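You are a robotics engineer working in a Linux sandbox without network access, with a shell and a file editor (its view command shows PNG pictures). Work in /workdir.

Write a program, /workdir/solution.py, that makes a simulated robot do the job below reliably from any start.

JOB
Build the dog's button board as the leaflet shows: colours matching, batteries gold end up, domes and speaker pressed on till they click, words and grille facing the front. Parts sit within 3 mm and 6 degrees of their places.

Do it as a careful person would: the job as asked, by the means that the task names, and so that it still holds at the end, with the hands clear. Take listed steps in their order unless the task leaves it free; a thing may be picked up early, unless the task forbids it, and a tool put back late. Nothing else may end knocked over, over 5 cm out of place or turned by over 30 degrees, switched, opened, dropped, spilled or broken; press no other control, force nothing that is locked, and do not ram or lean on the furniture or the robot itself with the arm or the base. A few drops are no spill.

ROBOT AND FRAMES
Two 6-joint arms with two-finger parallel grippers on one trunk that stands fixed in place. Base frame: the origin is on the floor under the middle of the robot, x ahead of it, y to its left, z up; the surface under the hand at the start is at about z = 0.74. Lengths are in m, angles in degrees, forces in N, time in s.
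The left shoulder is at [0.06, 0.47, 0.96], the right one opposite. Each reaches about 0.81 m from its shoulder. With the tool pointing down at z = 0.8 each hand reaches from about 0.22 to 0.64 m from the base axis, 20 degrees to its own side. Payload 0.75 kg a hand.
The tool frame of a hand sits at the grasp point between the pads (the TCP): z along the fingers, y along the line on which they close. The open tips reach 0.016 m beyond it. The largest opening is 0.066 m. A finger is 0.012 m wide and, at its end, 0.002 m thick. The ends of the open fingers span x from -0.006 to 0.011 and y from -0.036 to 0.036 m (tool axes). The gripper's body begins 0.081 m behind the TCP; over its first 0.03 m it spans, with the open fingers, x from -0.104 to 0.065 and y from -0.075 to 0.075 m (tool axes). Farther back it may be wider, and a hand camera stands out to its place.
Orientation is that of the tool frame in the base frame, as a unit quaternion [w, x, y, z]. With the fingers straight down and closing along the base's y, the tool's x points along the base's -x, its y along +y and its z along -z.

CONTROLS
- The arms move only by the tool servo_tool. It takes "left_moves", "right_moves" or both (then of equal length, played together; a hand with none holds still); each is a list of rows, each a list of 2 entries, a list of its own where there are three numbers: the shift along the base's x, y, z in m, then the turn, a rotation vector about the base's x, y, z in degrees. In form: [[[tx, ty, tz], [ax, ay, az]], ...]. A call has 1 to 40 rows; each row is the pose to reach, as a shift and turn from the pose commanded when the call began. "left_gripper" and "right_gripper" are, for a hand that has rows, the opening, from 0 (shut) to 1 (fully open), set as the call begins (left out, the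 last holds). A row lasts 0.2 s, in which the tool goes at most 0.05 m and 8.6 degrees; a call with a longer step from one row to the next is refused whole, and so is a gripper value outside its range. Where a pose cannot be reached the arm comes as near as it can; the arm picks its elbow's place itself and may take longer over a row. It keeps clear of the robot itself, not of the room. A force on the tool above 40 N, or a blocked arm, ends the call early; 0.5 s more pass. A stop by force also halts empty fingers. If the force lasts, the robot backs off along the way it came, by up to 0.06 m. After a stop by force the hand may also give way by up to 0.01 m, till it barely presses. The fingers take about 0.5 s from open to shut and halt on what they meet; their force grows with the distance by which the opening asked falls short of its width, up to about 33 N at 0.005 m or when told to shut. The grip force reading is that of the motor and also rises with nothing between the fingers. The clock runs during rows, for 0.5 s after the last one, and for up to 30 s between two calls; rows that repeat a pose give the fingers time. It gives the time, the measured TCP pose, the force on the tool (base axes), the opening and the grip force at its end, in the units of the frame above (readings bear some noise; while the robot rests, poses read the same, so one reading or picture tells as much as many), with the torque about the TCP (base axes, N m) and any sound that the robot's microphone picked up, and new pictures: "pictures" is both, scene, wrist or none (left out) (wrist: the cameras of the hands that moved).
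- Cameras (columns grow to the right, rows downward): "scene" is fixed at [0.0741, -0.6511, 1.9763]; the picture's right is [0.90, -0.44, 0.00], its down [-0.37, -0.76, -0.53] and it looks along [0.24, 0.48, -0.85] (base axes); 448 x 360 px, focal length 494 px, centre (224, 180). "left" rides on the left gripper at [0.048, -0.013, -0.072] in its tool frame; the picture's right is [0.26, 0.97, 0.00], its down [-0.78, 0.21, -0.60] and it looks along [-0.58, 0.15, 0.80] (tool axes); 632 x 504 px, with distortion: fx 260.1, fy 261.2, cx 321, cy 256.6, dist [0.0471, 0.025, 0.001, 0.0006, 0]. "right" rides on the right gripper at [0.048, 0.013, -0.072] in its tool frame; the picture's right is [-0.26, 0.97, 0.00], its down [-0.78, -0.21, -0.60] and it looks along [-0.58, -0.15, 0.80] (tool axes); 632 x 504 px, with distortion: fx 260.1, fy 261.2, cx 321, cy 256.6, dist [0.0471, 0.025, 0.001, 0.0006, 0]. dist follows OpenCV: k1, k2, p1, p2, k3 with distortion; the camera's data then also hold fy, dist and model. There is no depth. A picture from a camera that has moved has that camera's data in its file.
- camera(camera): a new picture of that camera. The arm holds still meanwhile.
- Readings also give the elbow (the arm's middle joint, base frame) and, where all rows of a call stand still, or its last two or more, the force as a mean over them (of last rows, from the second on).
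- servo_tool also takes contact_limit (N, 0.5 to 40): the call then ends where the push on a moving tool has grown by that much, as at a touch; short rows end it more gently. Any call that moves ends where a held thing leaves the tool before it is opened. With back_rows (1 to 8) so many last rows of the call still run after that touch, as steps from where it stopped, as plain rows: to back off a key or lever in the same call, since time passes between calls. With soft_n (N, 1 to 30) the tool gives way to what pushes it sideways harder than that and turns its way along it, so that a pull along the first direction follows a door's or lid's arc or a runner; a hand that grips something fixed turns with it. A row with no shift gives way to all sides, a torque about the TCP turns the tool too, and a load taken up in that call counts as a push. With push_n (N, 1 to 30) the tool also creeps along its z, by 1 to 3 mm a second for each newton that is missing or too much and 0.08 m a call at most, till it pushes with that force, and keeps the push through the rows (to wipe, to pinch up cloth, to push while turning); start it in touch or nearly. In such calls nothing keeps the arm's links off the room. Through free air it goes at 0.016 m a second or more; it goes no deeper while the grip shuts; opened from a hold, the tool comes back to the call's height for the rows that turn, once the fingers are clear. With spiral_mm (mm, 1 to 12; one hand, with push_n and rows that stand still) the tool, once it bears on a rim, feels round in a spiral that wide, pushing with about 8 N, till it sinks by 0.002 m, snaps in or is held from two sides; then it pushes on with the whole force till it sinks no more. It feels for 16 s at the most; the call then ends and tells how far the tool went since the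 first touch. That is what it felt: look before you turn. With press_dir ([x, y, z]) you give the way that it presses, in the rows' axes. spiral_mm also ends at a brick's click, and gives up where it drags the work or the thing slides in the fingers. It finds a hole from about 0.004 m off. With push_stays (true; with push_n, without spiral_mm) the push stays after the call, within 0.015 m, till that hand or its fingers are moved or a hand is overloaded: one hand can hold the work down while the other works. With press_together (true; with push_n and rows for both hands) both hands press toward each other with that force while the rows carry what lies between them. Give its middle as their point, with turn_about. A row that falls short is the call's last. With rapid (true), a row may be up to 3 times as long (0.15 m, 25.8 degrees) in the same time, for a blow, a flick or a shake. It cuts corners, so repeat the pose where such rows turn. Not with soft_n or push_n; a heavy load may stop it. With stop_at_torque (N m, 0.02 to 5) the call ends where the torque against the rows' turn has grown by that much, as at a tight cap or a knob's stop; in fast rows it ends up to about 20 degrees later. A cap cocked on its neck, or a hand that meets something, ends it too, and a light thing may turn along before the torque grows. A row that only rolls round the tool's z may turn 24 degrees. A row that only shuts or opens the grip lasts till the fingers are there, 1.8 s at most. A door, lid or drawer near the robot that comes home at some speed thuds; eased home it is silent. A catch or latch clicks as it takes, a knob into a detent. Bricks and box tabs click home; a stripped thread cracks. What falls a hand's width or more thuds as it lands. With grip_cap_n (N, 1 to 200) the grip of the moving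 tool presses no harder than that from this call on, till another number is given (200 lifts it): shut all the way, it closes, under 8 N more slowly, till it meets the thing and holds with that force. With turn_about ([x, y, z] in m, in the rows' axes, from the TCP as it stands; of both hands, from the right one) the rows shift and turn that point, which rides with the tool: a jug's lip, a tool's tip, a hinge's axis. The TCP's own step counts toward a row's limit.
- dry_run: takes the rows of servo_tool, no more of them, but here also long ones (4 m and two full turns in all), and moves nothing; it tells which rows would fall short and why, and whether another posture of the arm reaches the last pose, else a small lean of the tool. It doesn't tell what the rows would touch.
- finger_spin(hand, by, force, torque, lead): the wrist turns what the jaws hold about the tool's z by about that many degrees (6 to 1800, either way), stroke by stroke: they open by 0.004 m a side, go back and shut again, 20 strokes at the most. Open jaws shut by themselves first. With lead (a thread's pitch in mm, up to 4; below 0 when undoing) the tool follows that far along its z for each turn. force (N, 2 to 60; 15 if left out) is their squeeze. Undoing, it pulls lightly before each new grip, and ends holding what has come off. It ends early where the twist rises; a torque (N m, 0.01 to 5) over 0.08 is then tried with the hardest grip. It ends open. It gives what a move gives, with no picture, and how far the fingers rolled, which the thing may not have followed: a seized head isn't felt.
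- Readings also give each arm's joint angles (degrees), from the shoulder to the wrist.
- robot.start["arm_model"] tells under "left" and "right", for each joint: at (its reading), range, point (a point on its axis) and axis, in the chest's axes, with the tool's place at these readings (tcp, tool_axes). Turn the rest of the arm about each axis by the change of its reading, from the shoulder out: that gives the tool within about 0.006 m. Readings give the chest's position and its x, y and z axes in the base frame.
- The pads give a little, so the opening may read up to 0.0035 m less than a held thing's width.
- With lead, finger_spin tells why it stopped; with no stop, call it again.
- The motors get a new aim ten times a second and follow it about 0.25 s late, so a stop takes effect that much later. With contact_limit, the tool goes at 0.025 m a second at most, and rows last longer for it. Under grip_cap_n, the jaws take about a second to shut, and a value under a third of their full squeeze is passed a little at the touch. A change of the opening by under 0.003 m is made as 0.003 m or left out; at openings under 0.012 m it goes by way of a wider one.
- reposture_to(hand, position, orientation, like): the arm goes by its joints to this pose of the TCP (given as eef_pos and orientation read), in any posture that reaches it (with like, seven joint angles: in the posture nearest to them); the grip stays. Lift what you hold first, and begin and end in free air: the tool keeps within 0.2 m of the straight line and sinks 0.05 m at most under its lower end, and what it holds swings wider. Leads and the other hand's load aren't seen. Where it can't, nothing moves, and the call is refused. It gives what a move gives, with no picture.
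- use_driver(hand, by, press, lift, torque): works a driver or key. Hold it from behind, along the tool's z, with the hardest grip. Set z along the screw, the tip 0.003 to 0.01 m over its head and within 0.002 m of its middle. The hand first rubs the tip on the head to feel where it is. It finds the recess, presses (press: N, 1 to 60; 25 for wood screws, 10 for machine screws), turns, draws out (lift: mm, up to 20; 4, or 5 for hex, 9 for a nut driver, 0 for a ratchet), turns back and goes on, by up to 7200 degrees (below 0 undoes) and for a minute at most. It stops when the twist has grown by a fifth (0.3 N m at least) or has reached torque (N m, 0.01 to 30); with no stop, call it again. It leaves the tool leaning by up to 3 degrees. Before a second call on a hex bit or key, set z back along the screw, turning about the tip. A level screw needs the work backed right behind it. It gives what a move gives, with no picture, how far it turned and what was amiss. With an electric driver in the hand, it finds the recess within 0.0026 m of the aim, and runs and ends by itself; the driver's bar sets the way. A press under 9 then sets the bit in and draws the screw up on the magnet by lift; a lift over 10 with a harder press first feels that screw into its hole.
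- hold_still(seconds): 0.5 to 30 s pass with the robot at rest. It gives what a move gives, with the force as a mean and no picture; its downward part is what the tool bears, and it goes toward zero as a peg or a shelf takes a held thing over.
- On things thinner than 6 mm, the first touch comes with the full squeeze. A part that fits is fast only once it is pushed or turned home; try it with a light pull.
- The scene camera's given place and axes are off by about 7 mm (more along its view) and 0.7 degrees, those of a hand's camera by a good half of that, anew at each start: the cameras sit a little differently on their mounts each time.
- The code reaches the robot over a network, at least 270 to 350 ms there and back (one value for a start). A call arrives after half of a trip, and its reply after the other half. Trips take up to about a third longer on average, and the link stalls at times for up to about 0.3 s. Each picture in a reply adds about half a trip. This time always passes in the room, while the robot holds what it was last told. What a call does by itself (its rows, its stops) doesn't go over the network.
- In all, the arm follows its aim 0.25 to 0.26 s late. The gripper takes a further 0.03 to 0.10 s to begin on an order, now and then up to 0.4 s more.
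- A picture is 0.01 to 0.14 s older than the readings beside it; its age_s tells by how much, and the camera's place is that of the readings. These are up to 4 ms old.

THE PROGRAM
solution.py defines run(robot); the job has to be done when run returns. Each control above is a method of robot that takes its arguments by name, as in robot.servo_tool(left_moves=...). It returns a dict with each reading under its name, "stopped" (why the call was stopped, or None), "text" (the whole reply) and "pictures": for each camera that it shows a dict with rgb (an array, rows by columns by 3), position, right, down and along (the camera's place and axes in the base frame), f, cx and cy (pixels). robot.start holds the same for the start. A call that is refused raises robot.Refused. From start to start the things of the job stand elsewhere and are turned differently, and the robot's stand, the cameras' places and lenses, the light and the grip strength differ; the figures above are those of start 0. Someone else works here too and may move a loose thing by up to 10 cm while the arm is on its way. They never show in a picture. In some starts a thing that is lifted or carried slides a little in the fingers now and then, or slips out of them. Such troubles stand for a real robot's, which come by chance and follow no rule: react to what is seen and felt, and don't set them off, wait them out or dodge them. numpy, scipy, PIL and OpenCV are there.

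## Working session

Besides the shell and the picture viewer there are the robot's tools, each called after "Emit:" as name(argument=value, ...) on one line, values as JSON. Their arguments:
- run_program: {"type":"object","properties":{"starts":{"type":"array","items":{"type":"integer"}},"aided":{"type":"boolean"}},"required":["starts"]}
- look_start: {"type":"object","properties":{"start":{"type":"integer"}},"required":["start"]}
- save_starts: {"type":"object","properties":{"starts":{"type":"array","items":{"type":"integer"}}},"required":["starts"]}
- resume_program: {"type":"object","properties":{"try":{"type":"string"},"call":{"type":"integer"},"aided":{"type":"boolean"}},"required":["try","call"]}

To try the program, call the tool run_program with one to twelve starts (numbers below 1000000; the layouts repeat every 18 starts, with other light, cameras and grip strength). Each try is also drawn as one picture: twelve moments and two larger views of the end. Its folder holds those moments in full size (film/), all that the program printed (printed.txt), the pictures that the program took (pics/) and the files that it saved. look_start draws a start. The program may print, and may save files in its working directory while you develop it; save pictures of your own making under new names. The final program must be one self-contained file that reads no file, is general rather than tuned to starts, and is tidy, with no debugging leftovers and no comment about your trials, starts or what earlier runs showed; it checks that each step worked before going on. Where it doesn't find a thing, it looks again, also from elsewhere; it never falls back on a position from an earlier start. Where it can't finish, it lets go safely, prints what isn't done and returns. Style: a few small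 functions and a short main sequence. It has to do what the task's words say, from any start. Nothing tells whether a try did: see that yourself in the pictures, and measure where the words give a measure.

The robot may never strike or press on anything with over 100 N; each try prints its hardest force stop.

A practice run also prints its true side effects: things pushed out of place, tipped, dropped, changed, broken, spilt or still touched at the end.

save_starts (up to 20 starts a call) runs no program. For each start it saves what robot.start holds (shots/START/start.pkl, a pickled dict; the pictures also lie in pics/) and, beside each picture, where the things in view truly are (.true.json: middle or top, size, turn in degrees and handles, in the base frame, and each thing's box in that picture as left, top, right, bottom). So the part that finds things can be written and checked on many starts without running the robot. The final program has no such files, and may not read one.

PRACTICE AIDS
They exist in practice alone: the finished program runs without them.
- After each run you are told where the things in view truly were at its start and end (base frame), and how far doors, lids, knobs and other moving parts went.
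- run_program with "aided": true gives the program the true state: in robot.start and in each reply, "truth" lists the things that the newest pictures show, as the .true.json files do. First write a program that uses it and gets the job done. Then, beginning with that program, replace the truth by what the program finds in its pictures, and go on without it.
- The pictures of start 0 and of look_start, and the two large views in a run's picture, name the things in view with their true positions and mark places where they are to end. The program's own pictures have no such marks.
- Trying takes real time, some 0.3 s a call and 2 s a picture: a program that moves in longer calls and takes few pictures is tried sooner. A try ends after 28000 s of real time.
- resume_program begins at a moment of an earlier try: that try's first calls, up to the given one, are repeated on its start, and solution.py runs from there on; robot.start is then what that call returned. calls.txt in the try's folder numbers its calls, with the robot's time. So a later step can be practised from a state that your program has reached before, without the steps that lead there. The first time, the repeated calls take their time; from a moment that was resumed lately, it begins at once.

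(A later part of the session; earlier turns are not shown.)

Emit:
run_program(starts=[136,137,138,139,140,148])

```text
start 136: the program ran to its end; ended at 1597 s after 992 calls; force stops 0; side effects: none; picture: runs/045_start136/film.png
truly, at the start (base frame, m): button board middle [0.521, 0.031, 0.749], turned -91.0 degrees; red button base middle [0.592, 0.211, 0.75], turned -81.0 degrees; short battery middle [0.479, 0.272, 0.753], turned 4.0 degrees; yellow button base middle [0.407, 0.253, 0.75], turned -19.0 degrees; short battery middle [0.324, 0.293, 0.753], turned 8.0 degrees; blue button base middle [0.642, 0.306, 0.75], turned -80.0 degrees; short battery middle [0.529, 0.291, 0.753], turned -11.0 degrees; green button base middle [0.624, 0.391, 0.75], turned 41.0 degrees; short battery middle [0.401, 0.192, 0.753], turned -152.0 degrees; orange button base middle [0.504, 0.384, 0.75], turned -60.0 degrees; short battery middle [0.394, -0.015, 0.748], turned -90.0 degrees; purple button base middle [0.364, 0.357, 0.75], turned -155.0 degrees; short battery middle [0.323, 0.134, 0.753], turned 136.0 degrees; red dome middle [0.439, -0.266, 0.751], turned -92.0 degrees; yellow dome middle [0.673, -0.259, 0.751], turned -121.0 degrees; blue dome middle [0.421, -0.16, 0.751], turned -90.0 degrees
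truly, at the end (base frame, m): button board middle [0.506, 0.045, 0.749], turned -89.0 degrees; red button base middle [0.522, 0.124, 0.761], turned -91.0 degrees; yellow button base middle [0.524, 0.045, 0.761], turned -28.0 degrees; blue button base middle [0.526, -0.033, 0.761], turned -93.0 degrees; green button base middle [0.444, 0.122, 0.761], turned -70.0 degrees; orange button base middle [0.446, 0.043, 0.761], turned 111.0 degrees; purple button base middle [0.449, -0.034, 0.761], turned 137.0 degrees; red dome middle [0.522, 0.124, 0.778], turned -88.0 degrees; yellow dome middle [0.524, 0.045, 0.778], turned -89.0 degrees; blue dome middle [0.526, -0.033, 0.778], turned -90.0 degrees; green dome middle [0.444, 0.122, 0.778], turned -88.0 degrees; orange dome middle [0.446, 0.043, 0.778], turned -89.0 degrees; purple dome middle [0.449, -0.034, 0.778], turned -86.0 degrees; little speaker middle [0.584, 0.047, 0.774], turned -89.0 degrees; forked post middle [0.475, 0.457, 0.796], turned -92.0 degrees; forked post middle [0.475, 0.517, 0.796], turned -84.0 degrees

start 137: the program ran to its end; ended at 1331 s after 839 calls; force stops 0; side effects: none; picture: runs/045_start137/film.png
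truly, at the start (base frame, m): button board middle [0.466, -0.005, 0.749], turned -89.0 degrees; red button base middle [0.52, 0.201, 0.75], turned -97.0 degrees; short battery middle [0.311, 0.231, 0.753], turned 154.0 degrees; yellow button base middle [0.436, 0.225, 0.75], turned -83.0 degrees; short battery middle [0.309, 0.175, 0.753], turned 123.0 degrees; blue button base middle [0.559, 0.291, 0.75], turned 102.0 degrees; short battery middle [0.262, -0.123, 0.753], turned 126.0 degrees; green button base middle [0.648, 0.28, 0.75], turned -107.0 degrees; short battery middle [0.357, 0.152, 0.753], turned -102.0 degrees; orange button base middle [0.47, 0.349, 0.75], turned 88.0 degrees; short battery middle [0.253, -0.264, 0.753], turned -83.0 degrees; purple button base middle [0.364, 0.353, 0.75], turned 84.0 degrees; short battery middle [0.27, 0.035, 0.753], turned 82.0 degrees; red dome middle [0.373, -0.293, 0.751], turned -79.0 degrees; yellow dome middle [0.619, -0.306, 0.751], turned -108.0 degrees; blue dome middle [0.374, -0.209, 0.751], turned 7.0 degrees
truly, at the end (base frame, m): button board middle [0.464, -0.006, 0.749], turned -90.0 degrees; red button base middle [0.482, 0.072, 0.761], turned -107.0 degrees; yellow button base middle [0.482, -0.006, 0.761], turned -104.0 degrees; blue button base middle [0.482, -0.084, 0.761], turned 54.0 degrees; green button base middle [0.404, 0.072, 0.761], turned -128.0 degrees; orange button base middle [0.404, -0.006, 0.761], turned -152.0 degrees; purple button base middle [0.404, -0.084, 0.761], turned -75.0 degrees; red dome middle [0.482, 0.072, 0.778], turned -90.0 degrees; yellow dome middle [0.482, -0.006, 0.778], turned -90.0 degrees; blue dome middle [0.482, -0.084, 0.778], turned -89.0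 degrees; green dome middle [0.404, 0.072, 0.778], turned -89.0 degrees; orange dome middle [0.404, -0.006, 0.778], turned -90.0 degrees; purple dome middle [0.404, -0.084, 0.778], turned -90.0 degrees; little speaker middle [0.542, -0.005, 0.774], turned -90.0 degrees; forked post middle [0.425, 0.468, 0.796], turned -84.0 degrees; forked post middle [0.425, 0.408, 0.796], turned -92.0 degrees

start 138: the program ran to its end; ended at 1766 s after 1066 calls; force stops 2, the hardest at 40 N; side effects: none; picture: runs/045_start138/film.png
truly, at the start (base frame, m): button board middle [0.52, 0.14, 0.749], turned -90.0 degrees; red button base middle [0.542, 0.5, 0.75], turned 96.0 degrees; short battery middle [0.508, 0.353, 0.753], turned -68.0 degrees; yellow button base middle [0.44, 0.312, 0.75], turned -85.0 degrees; short battery middle [0.406, 0.455, 0.753], turned -20.0 degrees; blue button base middle [0.695, 0.412, 0.75], turned 125.0 degrees; short battery middle [0.39, 0.063, 0.753], turned -85.0 degrees; green button base middle [0.579, 0.34, 0.75], turned -82.0 degrees; short battery middle [0.384, 0.314, 0.753], turned 180.0 degrees; orange button base middle [0.395, 0.526, 0.75], turned 87.0 degrees; short battery middle [0.305, 0.008, 0.753], turned 140.0 degrees; purple button base middle [0.528, 0.415, 0.75], turned 1.0 degrees; short battery middle [0.326, 0.096, 0.748], turned -89.0 degrees; red dome middle [0.431, -0.152, 0.751], turned -81.0 degrees; yellow dome middle [0.61, -0.141, 0.751], turned -137.0 degrees; blue dome middle [0.435, -0.066, 0.751], turned -92.0 degrees
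truly, at the end (base frame, m): button board middle [0.519, 0.14, 0.749], turned -90.0 degrees; red button base middle [0.537, 0.218, 0.761], turned -14.0 degrees; yellow button base middle [0.536, 0.141, 0.761], turned -82.0 degrees; blue button base middle [0.537, 0.063, 0.761], turned 116.0 degrees; green button base middle [0.459, 0.219, 0.761], turned -101.0 degrees; orange button base middle [0.459, 0.141, 0.761], turned 67.0 degrees; purple button base middle [0.459, 0.061, 0.761], turned -39.0 degrees; red dome middle [0.537, 0.218, 0.778], turned -90.0 degrees; yellow dome middle [0.536, 0.141, 0.778], turned -89.0 degrees; blue dome middle [0.537, 0.063, 0.778], turned -89.0 degrees; green dome middle [0.459, 0.219, 0.778], turned -90.0 degrees; orange dome middle [0.459, 0.141, 0.778], turned -89.0 degrees; purple dome middle [0.459, 0.061, 0.778], turned -90.0 degrees; little speaker middle [0.597, 0.14, 0.774], turned -90.0 degrees; forked post middle [0.475, 0.557, 0.796], turned -92.0 degrees; forked post middle [0.475, 0.617, 0.796], turned -84.0 degrees
the white speaker has moved
the white speaker is not where it was

start 139: the program ran to its end; ended at 1645 s after 1051 calls; force stops 0; side effects: none; picture: runs/045_start139/film.png
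truly, at the start (base frame, m): button board middle [0.52, 0.04, 0.749], turned -90.0 degrees; red button base middle [0.587, 0.274, 0.75], turned -116.0 degrees; short battery middle [0.358, 0.291, 0.753], turned -2.0 degrees; yellow button base middle [0.646, 0.386, 0.75], turned 1.0 degrees; short battery middle [0.39, -0.091, 0.753], turned 159.0 degrees; blue button base middle [0.729, 0.306, 0.75], turned -165.0 degrees; short battery middle [0.424, 0.256, 0.753], turned -78.0 degrees; green button base middle [0.484, 0.327, 0.75], turned 84.0 degrees; short battery middle [0.3, 0.116, 0.753], turned 128.0 degrees; orange button base middle [0.572, 0.377, 0.75], turned 7.0 degrees; short battery middle [0.319, 0.007, 0.753], turned 98.0 degrees; purple button base middle [0.389, 0.379, 0.75], turned 21.0 degrees; short battery middle [0.381, 0.071, 0.757], turned 91.0 degrees; red dome middle [0.417, -0.277, 0.751], turned -56.0 degrees; yellow dome middle [0.653, -0.259, 0.751], turned -111.0 degrees; blue dome middle [0.43, -0.159, 0.751], turned -79.0 degrees
truly, at the end (base frame, m): button board middle [0.508, 0.05, 0.749], turned -88.0 degrees; red button base middle [0.523, 0.129, 0.761], turned -136.0 degrees; yellow button base middle [0.526, 0.05, 0.761], turned -96.0 degrees; blue button base middle [0.528, -0.027, 0.761], turned -167.0 degrees; green button base middle [0.445, 0.127, 0.761], turned 64.0 degrees; orange button base middle [0.447, 0.048, 0.761], turned -34.0 degrees; purple button base middle [0.451, -0.03, 0.761], turned -45.0 degrees; red dome middle [0.523, 0.129, 0.778], turned -88.0 degrees; yellow dome middle [0.526, 0.05, 0.778], turned -87.0 degrees; blue dome middle [0.528, -0.027, 0.778], turned -88.0 degrees; green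 dome middle [0.445, 0.127, 0.778], turned -86.0 degrees; orange dome middle [0.447, 0.048, 0.778], turned -88.0 degrees; purple dome middle [0.451, -0.03, 0.778], turned -86.0 degrees; little speaker middle [0.586, 0.053, 0.774], turned -88.0 degrees; forked post middle [0.475, 0.457, 0.796], turned -92.0 degrees; forked post middle [0.475, 0.517, 0.796], turned -84.0 degrees
the fingers missed the orange base
the white speaker is not in its seat

start 140: the program ran to its end; ended at 1425 s after 895 calls; force stops 0; side effects: none; picture: runs/045_start140/film.png
truly, at the start (base frame, m): button board middle [0.459, 0.088, 0.749], turned -89.0 degrees; red button base middle [0.502, 0.282, 0.75], turned 15.0 degrees; short battery middle [0.371, 0.287, 0.753], turned -58.0 degrees; yellow button base middle [0.293, 0.292, 0.75], turned 116.0 degrees; short battery middle [0.409, 0.296, 0.753], turned 87.0 degrees; blue button base middle [0.625, 0.408, 0.75], turned -55.0 degrees; short battery middle [0.428, 0.248, 0.753], turned 163.0 degrees; green button base middle [0.517, 0.448, 0.75], turned 175.0 degrees; short battery middle [0.288, -0.186, 0.753], turned -19.0 degrees; orange button base middle [0.492, 0.362, 0.75], turned -90.0 degrees; short battery middle [0.265, 0.196, 0.753], turned 168.0 degrees; purple button base middle [0.356, 0.419, 0.75], turned 120.0 degrees; short battery middle [0.279, 0.045, 0.753], turned -31.0 degrees; red dome middle [0.383, -0.182, 0.751], turned -83.0 degrees; yellow dome middle [0.601, -0.189, 0.751], turned -134.0 degrees; blue dome middle [0.374, -0.098, 0.751], turned -79.0 degrees
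truly, at the end (base frame, m): button board middle [0.457, 0.086, 0.749], turned -89.0 degrees; red button base middle [0.474, 0.165, 0.761], turned -6.0 degrees; yellow button base middle [0.475, 0.086, 0.761], turned 120.0 degrees; blue button base middle [0.476, 0.008, 0.761], turned -105.0 degrees; green button base middle [0.395, 0.163, 0.761], turned -146.0 degrees; orange button base middle [0.397, 0.085, 0.761], turned -120.0 degrees; purple button base middle [0.398, 0.006, 0.761], turned 61.0 degrees; red dome middle [0.474, 0.165, 0.778], turned -89.0 degrees; yellow dome middle [0.475, 0.086, 0.778], turned -88.0 degrees; blue dome middle [0.476, 0.008, 0.778], turned -90.0 degrees; green dome middle [0.395, 0.163, 0.778], turned -89.0 degrees; orange dome middle [0.397, 0.085, 0.778], turned -89.0 degrees; purple dome middle [0.398, 0.006, 0.778], turned -89.0 degrees; little speaker middle [0.535, 0.087, 0.774], turned -89.0 degrees; forked post middle [0.425, 0.507, 0.796], turned -92.0 degrees; forked post middle [0.425, 0.567, 0.796], turned -84.0 degrees

start 148: the program ran to its end; ended at 1791 s after 1071 calls; force stops 2, the hardest at 40 N; side effects: none; picture: runs/045_start148/film.png
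truly, at the start (base frame, m): button board middle [0.57, 0.09, 0.749], turned -90.0 degrees; red button base middle [0.649, 0.306, 0.75], turned -81.0 degrees; short battery middle [0.359, 0.004, 0.753], turned -69.0 degrees; yellow button base middle [0.457, 0.412, 0.75], turned -82.0 degrees; short battery middle [0.622, 0.391, 0.753], turned 49.0 degrees; blue button base middle [0.54, 0.294, 0.75], turned -134.0 degrees; short battery middle [0.47, 0.251, 0.753], turned -18.0 degrees; green button base middle [0.454, 0.332, 0.75], turned 12.0 degrees; short battery middle [0.359, -0.177, 0.753], turned 64.0 degrees; orange button base middle [0.554, 0.424, 0.75], turned 42.0 degrees; short battery middle [0.361, -0.085, 0.753], turned 78.0 degrees; purple button base middle [0.736, 0.412, 0.75], turned -12.0 degrees; short battery middle [0.384, 0.253, 0.753], turned -90.0 degrees; red dome middle [0.45, -0.22, 0.751], turned -51.0 degrees; yellow dome middle [0.662, -0.219, 0.751], turned -109.0 degrees; blue dome middle [0.484, -0.083, 0.751], turned -91.0 degrees
truly, at the end (base frame, m): button board middle [0.554, 0.103, 0.749], turned -87.0 degrees; red button base middle [0.567, 0.182, 0.761], turned -88.0 degrees; yellow button base middle [0.572, 0.104, 0.761], turned -149.0 degrees; blue button base middle [0.576, 0.027, 0.761], turned -121.0 degrees; green button base middle [0.489, 0.178, 0.761], turned -7.0 degrees; orange button base middle [0.494, 0.1, 0.761], turned 26.0 degrees; purple button base middle [0.498, 0.021, 0.761], turned -49.0 degrees; red dome middle [0.567, 0.182, 0.778], turned -85.0 degrees; yellow dome middle [0.572, 0.104, 0.778], turned -88.0 degrees; blue dome middle [0.576, 0.027, 0.778], turned -86.0 degrees; green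 dome middle [0.489, 0.178, 0.778], turned -86.0 degrees; orange dome middle [0.494, 0.1, 0.778], turned -85.0 degrees; purple dome middle [0.498, 0.021, 0.778], turned -86.0 degrees; little speaker middle [0.632, 0.107, 0.774], turned -87.0 degrees; forked post middle [0.525, 0.508, 0.796], turned -92.0 degrees; forked post middle [0.525, 0.568, 0.796], turned -84.0 degrees
the orange base is not where it was
```

```bash
cd /workdir && cat src/[a-i]_*.py | diff - solution.py && echo plain && python3 tmp/rv.py 1,-1 045_start136:0.506:0.045 045_start137:0.464:-0.006 045_start138:0.519:0.14 && cp tmp/a.png tmp/r1.png && python3 tmp/rv.py 1,-1 045_start139:0.508:0.05 045_start140:0.457:0.086 045_start148:0.554:0.103 && cp tmp/a.png tmp/r2.png && python3 -c "
from PIL import Image
a,b=Image.open('tmp/r1.png'),Image.open('tmp/r2.png');W=Image.new('RGB',(a.width*2,a.height));W.paste(a,(0,0));W.paste(b,(a.width,0));W.save('tmp/a.png')"
```

```text
plain
045_start136 [('373_left', '376_right'), ('640_left', '643_right'), ('672_left', '675_right'), ('971_left', '974_right'), ('1037_left', '1040_right'), ('1052_left', '1055_right')]
045_start137 [('328_left', '331_right'), ('568_left', '572_right'), ('795_left', '798_right'), ('881_left', '884_right'), ('896_left', '899_right')]
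045_start138 [('323_left', '326_right'), ('572_left', '575_right'), ('912_left', '915_right'), ('1112_left', '1115_right'), ('1127_left', '1130_right')]
045_start139 [('352_left', '355_right'), ('603_left', '607_right'), ('627_left', '630_right'), ('933_left', '936_right'), ('1096_left', '1099_right'), ('1111_left', '1114_right')]
045_start140 [('330_left', '333_right'), ('583_left', '586_right'), ('875_left', '878_right'), ('938_left', '941_right'), ('952_left', '956_right')]
045_start148 [('332_left', '336_right'), ('574_left', '577_right'), ('598_left', '601_right'), ('936_left', '939_right'), ('1118_left', '1121_right'), ('1132_left', '1135_right')]
```

```bash
cd /workdir && nproc && for d in runs/042_start13? runs/045_start1??; do echo $d $(stat -c %y $d/solution.py | cut -c12-19) $(stat -c %y $d/pics/000_left.png | cut -c12-19) $(stat -c %y $d/film.png | cut -c12-19); done
```

```text
2
runs/042_start130 04:48:47 00:00:00 00:00:00
runs/042_start131 04:49:00 00:00:00 00:00:00
runs/042_start132 04:48:45 00:00:00 00:00:00
runs/042_start133 04:48:47 00:00:00 00:00:00
runs/042_start134 04:48:46 00:00:00 00:00:00
runs/042_start135 04:49:03 00:00:00 00:00:00
runs/045_start136 06:15:46 00:00:00 00:00:00
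runs/045_start137 06:15:46 00:00:00 00:00:00
runs/045_start138 06:16:01 00:00:00 00:00:00
runs/045_start139 06:15:46 00:00:00 00:00:00
runs/045_start140 06:15:46 00:00:00 00:00:00
runs/045_start148 06:15:59 00:00:00 00:00:00
```

View /workdir/tmp/a.png

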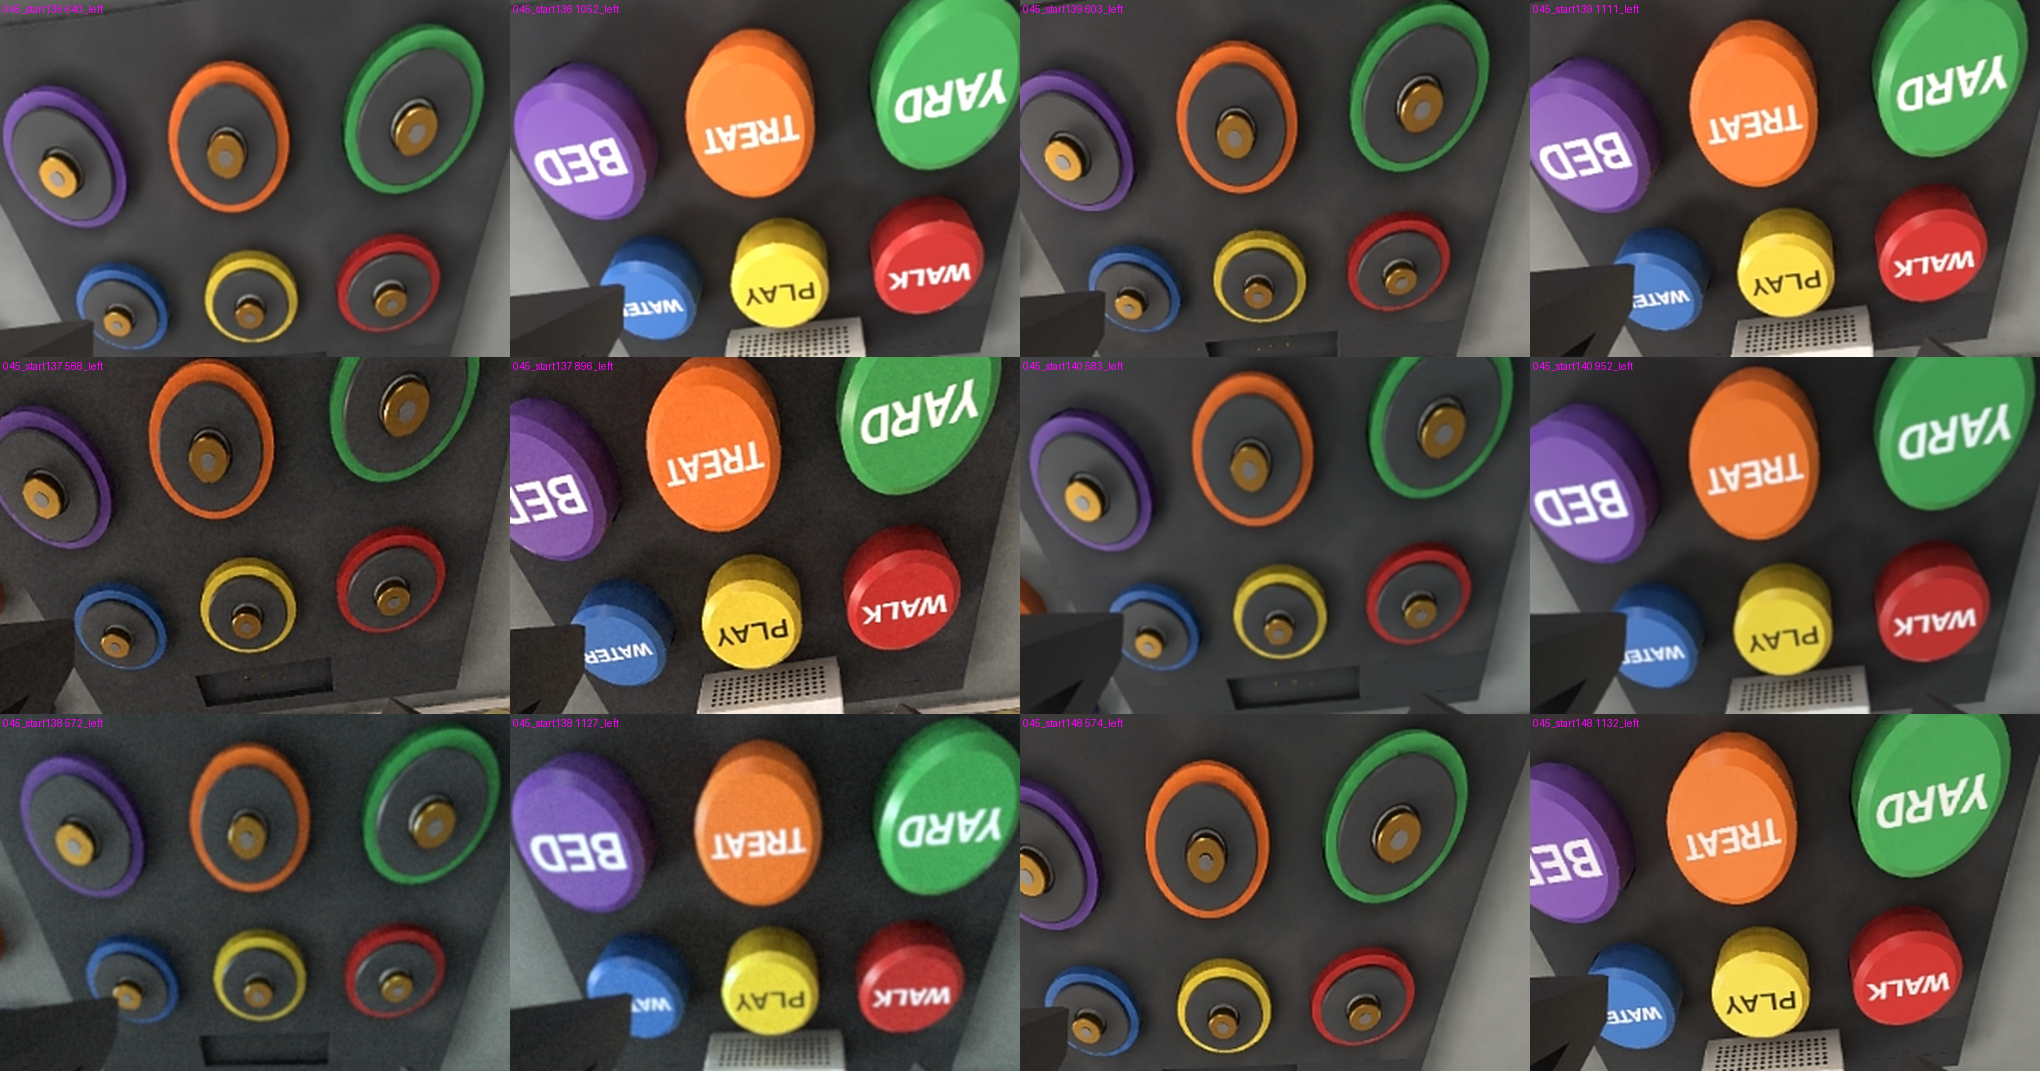

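Emit:
run_program(starts=[141,142,146,147])

```text
start 141: the program ran to its end; ended at 1404 s after 895 calls; force stops 0; side effects: none; picture: runs/046_start141/film.png
truly, at the start (base frame, m): button board middle [0.468, 0.102, 0.749], turned -93.0 degrees; red button base middle [0.583, 0.388, 0.75], turned -73.0 degrees; short battery middle [0.421, 0.414, 0.753], turned 62.0 degrees; yellow button base middle [0.387, 0.281, 0.75], turned -105.0 degrees; short battery middle [0.47, 0.465, 0.753], turned 67.0 degrees; blue button base middle [0.484, 0.4, 0.75], turned 36.0 degrees; short battery middle [0.314, 0.352, 0.753], turned -99.0 degrees; green button base middle [0.501, 0.293, 0.75], turned -73.0 degrees; short battery middle [0.261, 0.008, 0.753], turned 102.0 degrees; orange button base middle [0.314, 0.455, 0.75], turned 63.0 degrees; short battery middle [0.31, -0.019, 0.757], turned 123.0 degrees; purple button base middle [0.386, 0.363, 0.75], turned -90.0 degrees; red dome middle [0.358, -0.211, 0.751], turned -90.0 degrees; yellow dome middle [0.604, -0.197, 0.751], turned -136.0 degrees; blue dome middle [0.384, -0.112, 0.751], turned -85.0 degrees; green dome middle [0.483, -0.211, 0.751], turned -79.0 degrees
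truly, at the end (base frame, m): button board middle [0.467, 0.102, 0.749], turned -93.0 degrees; red button base middle [0.489, 0.179, 0.761], turned -96.0 degrees; yellow button base middle [0.484, 0.1, 0.761], turned -105.0 degrees; blue button base middle [0.481, 0.023, 0.761], turned -7.0 degrees; green button base middle [0.411, 0.184, 0.761], turned -99.0 degrees; orange button base middle [0.407, 0.104, 0.761], turned 19.0 degrees; purple button base middle [0.402, 0.026, 0.761], turned -121.0 degrees; red dome middle [0.489, 0.179, 0.778], turned -92.0 degrees; yellow dome middle [0.484, 0.1, 0.778], turned -92.0 degrees; blue dome middle [0.481, 0.023, 0.778], turned -94.0 degrees; green dome middle [0.411, 0.184, 0.778], turned -94.0 degrees; orange dome middle [0.407, 0.104, 0.778], turned -95.0 degrees; purple dome middle [0.402, 0.026, 0.778], turned -92.0 degrees; little speaker middle [0.545, 0.097, 0.774], turned -93.0 degrees; forked post middle [0.425, 0.508, 0.796], turned -92.0 degrees; forked post middle [0.425, 0.568, 0.796], turned -84.0 degrees
the green dome is not where it was

start 142: the program ran to its end; ended at 1567 s after 961 calls; force stops 0; side effects: none; picture: runs/046_start142/film.png
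truly, at the start (base frame, m): button board middle [0.52, 0.047, 0.749], turned -92.0 degrees; red button base middle [0.598, 0.227, 0.75], turned -90.0 degrees; short battery middle [0.39, 0.259, 0.753], turned -21.0 degrees; yellow button base middle [0.463, 0.306, 0.75], turned 21.0 degrees; short battery middle [0.356, 0.322, 0.753], turned -174.0 degrees; blue button base middle [0.607, 0.336, 0.75], turned -34.0 degrees; short battery middle [0.327, 0.114, 0.753], turned 142.0 degrees; green button base middle [0.513, 0.227, 0.75], turned -90.0 degrees; short battery middle [0.335, -0.105, 0.753], turned -45.0 degrees; orange button base middle [0.403, 0.422, 0.75], turned -68.0 degrees; short battery middle [0.41, 0.201, 0.753], turned -9.0 degrees; purple button base middle [0.758, 0.353, 0.75], turned 80.0 degrees; short battery middle [0.364, -0.291, 0.753], turned 33.0 degrees; red dome middle [0.432, -0.246, 0.751], turned -68.0 degrees; yellow dome middle [0.611, -0.258, 0.751], turned -113.0 degrees; blue dome middle [0.427, -0.134, 0.751], turned -102.0 degrees
truly, at the end (base frame, m): button board middle [0.512, 0.054, 0.749], turned -91.0 degrees; red button base middle [0.531, 0.132, 0.761], turned -102.0 degrees; yellow button base middle [0.53, 0.053, 0.761], turned 1.0 degrees; blue button base middle [0.529, -0.025, 0.761], turned -93.0 degrees; green button base middle [0.453, 0.132, 0.761], turned -101.0 degrees; orange button base middle [0.452, 0.054, 0.761], turned 171.0 degrees; purple button base middle [0.451, -0.024, 0.761], turned 33.0 degrees; red dome middle [0.531, 0.132, 0.778], turned -92.0 degrees; yellow dome middle [0.53, 0.053, 0.778], turned -90.0 degrees; blue dome middle [0.529, -0.025, 0.778], turned -91.0 degrees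; green dome middle [0.453, 0.132, 0.778], turned -90.0 degrees; orange dome middle [0.452, 0.054, 0.778], turned -91.0 degrees; purple dome middle [0.451, -0.024, 0.778], turned -89.0 degrees; little speaker middle [0.59, 0.052, 0.774], turned -91.0 degrees; forked post middle [0.475, 0.457, 0.796], turned -92.0 degrees; forked post middle [0.475, 0.517, 0.796], turned -84.0 degrees
the gold battery is not where it was
the gold battery is not where it was
the gold battery is not where it was
the green dome is not where it was

start 146: the program ran to its end; ended at 1685 s after 996 calls; force stops 0; side effects: none; picture: runs/046_start146/film.png
truly, at the start (base frame, m): button board middle [0.501, 0.083, 0.749], turned -91.0 degrees; red button base middle [0.591, 0.268, 0.75], turned -88.0 degrees; short battery middle [0.317, 0.314, 0.753], turned 93.0 degrees; yellow button base middle [0.407, 0.283, 0.75], turned 134.0 degrees; short battery middle [0.559, 0.428, 0.753], turned 106.0 degrees; blue button base middle [0.768, 0.365, 0.75], turned 60.0 degrees; short battery middle [0.313, 0.145, 0.753], turned 177.0 degrees; green button base middle [0.493, 0.263, 0.75], turned -83.0 degrees; short battery middle [0.303, 0.078, 0.753], turned -134.0 degrees; orange button base middle [0.595, 0.355, 0.75], turned 132.0 degrees; short battery middle [0.377, -0.199, 0.753], turned 3.0 degrees; purple button base middle [0.398, 0.402, 0.75], turned -166.0 degrees; short battery middle [0.319, -0.239, 0.753], turned -137.0 degrees; red dome middle [0.436, -0.183, 0.751], turned -70.0 degrees; yellow dome middle [0.621, -0.2, 0.751], turned -104.0 degrees; blue dome middle [0.428, -0.097, 0.751], turned -80.0 degrees
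truly, at the end (base frame, m): button board middle [0.496, 0.085, 0.749], turned -92.0 degrees; red button base middle [0.516, 0.163, 0.761], turned -109.0 degrees; yellow button base middle [0.515, 0.085, 0.761], turned 123.0 degrees; blue button base middle [0.512, 0.006, 0.761], turned 30.0 degrees; green button base middle [0.439, 0.164, 0.761], turned -98.0 degrees; orange button base middle [0.437, 0.086, 0.761], turned 92.0 degrees; purple button base middle [0.434, 0.008, 0.761], turned 153.0 degrees; red dome middle [0.516, 0.163, 0.778], turned -93.0 degrees; yellow dome middle [0.515, 0.085, 0.778], turned -92.0 degrees; blue dome middle [0.512, 0.006, 0.778], turned -90.0 degrees; green dome middle [0.439, 0.164, 0.778], turned -91.0 degrees; orange dome middle [0.437, 0.086, 0.778], turned -92.0 degrees; purple dome middle [0.434, 0.008, 0.778], turned -91.0 degrees; little speaker middle [0.574, 0.083, 0.774], turned -92.0 degrees; forked post middle [0.475, 0.507, 0.796], turned -92.0 degrees; forked post middle [0.475, 0.567, 0.796], turned -84.0 degrees

start 147: the program ran to its end; ended at 1483 s after 919 calls; force stops 0; side effects: none; picture: runs/046_start147/film.png
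truly, at the start (base frame, m): button board middle [0.405, 0.094, 0.749], turned -89.0 degrees; red button base middle [0.241, 0.332, 0.75], turned -115.0 degrees; short battery middle [0.418, 0.335, 0.753], turned 8.0 degrees; yellow button base middle [0.394, 0.271, 0.75], turned -89.0 degrees; short battery middle [0.258, 0.268, 0.753], turned 64.0 degrees; blue button base middle [0.637, 0.383, 0.75], turned 69.0 degrees; short battery middle [0.216, -0.046, 0.753], turned -36.0 degrees; short battery middle [0.357, -0.217, 0.753], turned -92.0 degrees; orange button base middle [0.276, 0.485, 0.75], turned -162.0 degrees; short battery middle [0.206, -0.162, 0.753], turned 171.0 degrees; purple button base middle [0.327, 0.378, 0.75], turned -113.0 degrees; short battery middle [0.312, -0.066, 0.753], turned -100.0 degrees; red dome middle [0.297, -0.216, 0.751], turned -80.0 degrees; yellow dome middle [0.551, -0.203, 0.751], turned -96.0 degrees; blue dome middle [0.328, -0.129, 0.751], turned -75.0 degrees; green dome middle [0.461, -0.197, 0.751], turned -71.0 degrees
truly, at the end (base frame, m): button board middle [0.404, 0.094, 0.749], turned -89.0 degrees; red button base middle [0.421, 0.172, 0.761], turned -154.0 degrees; yellow button base middle [0.421, 0.094, 0.761], turned -106.0 degrees; blue button base middle [0.422, 0.015, 0.761], turned 59.0 degrees; green button base middle [0.343, 0.171, 0.761], turned 90.0 degrees; orange button base middle [0.343, 0.093, 0.761], turned 174.0 degrees; purple button base middle [0.345, 0.015, 0.761], turned -159.0 degrees; red dome middle [0.421, 0.172, 0.778], turned -89.0 degrees; yellow dome middle [0.421, 0.094, 0.778], turned -89.0 degrees; blue dome middle [0.422, 0.015, 0.778], turned -90.0 degrees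; green dome middle [0.343, 0.171, 0.778], turned -89.0 degrees; orange dome middle [0.343, 0.093, 0.778], turned -89.0 degrees; purple dome middle [0.345, 0.015, 0.778], turned -89.0 degrees; little speaker middle [0.482, 0.094, 0.774], turned -90.0 degrees; forked post middle [0.375, 0.507, 0.796], turned -92.0 degrees; forked post middle [0.375, 0.567, 0.796], turned -84.0 degrees
the yellow dome is not where it was
```

```bash
cd /workdir && cat src/[a-i]_*.py | diff - solution.py && echo plain
```

```text
plain
```

```bash
cd /workdir && python3 tmp/rv.py 1,-1 046_start141:0.467:0.102 046_start142:0.512:0.054 046_start146:0.496:0.085 046_start147:0.404:0.094 >/dev/null
```

```text
(no output)
```

View /workdir/tmp/a.png

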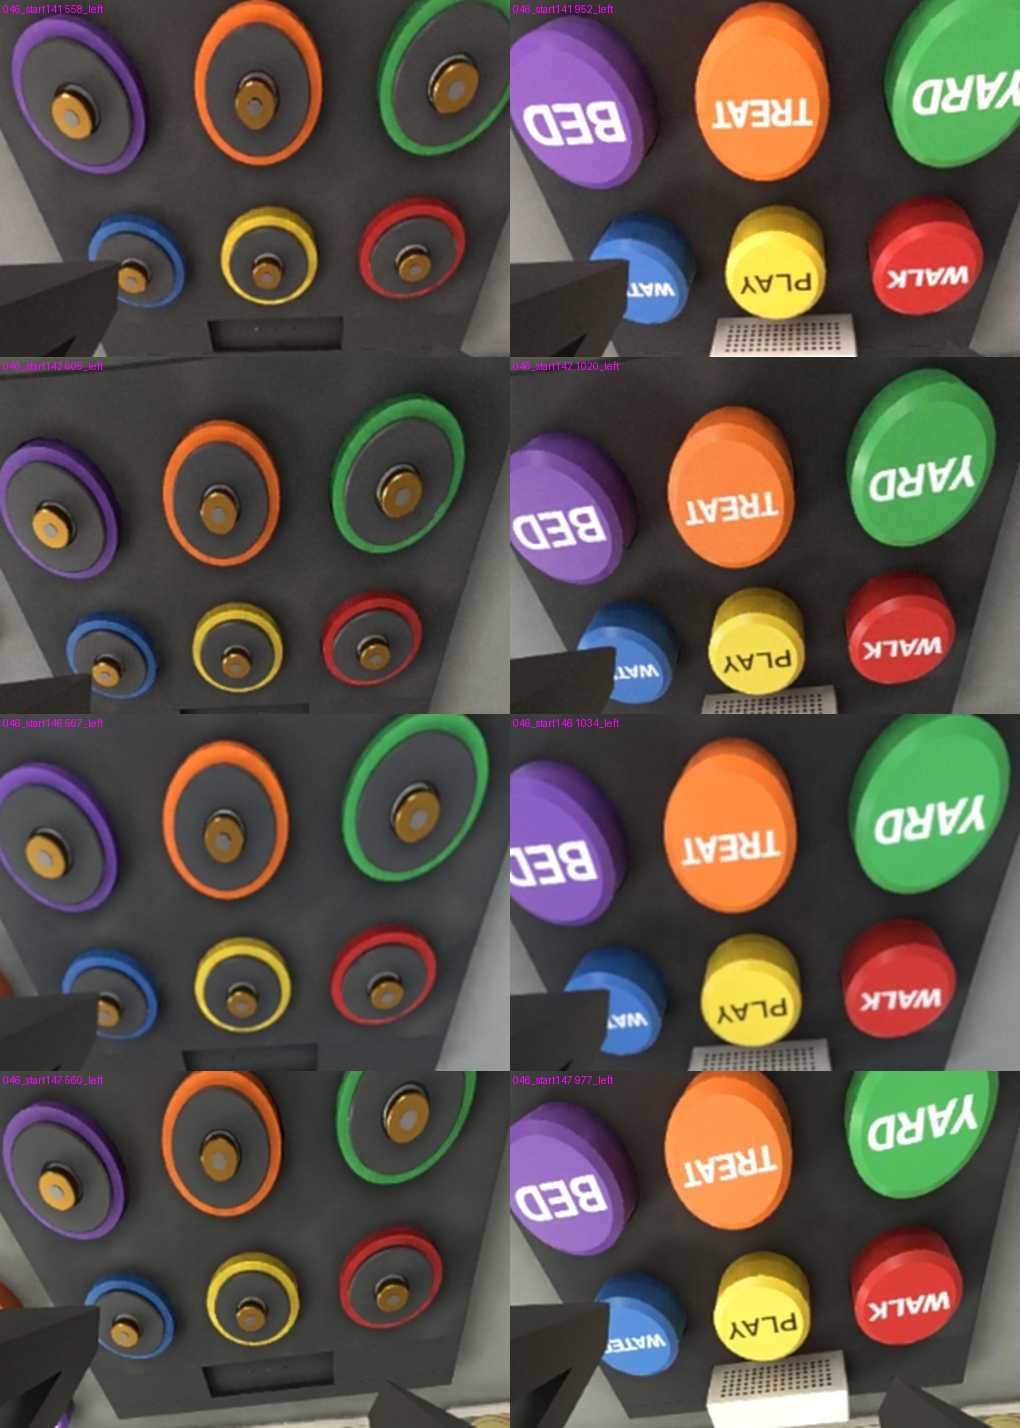

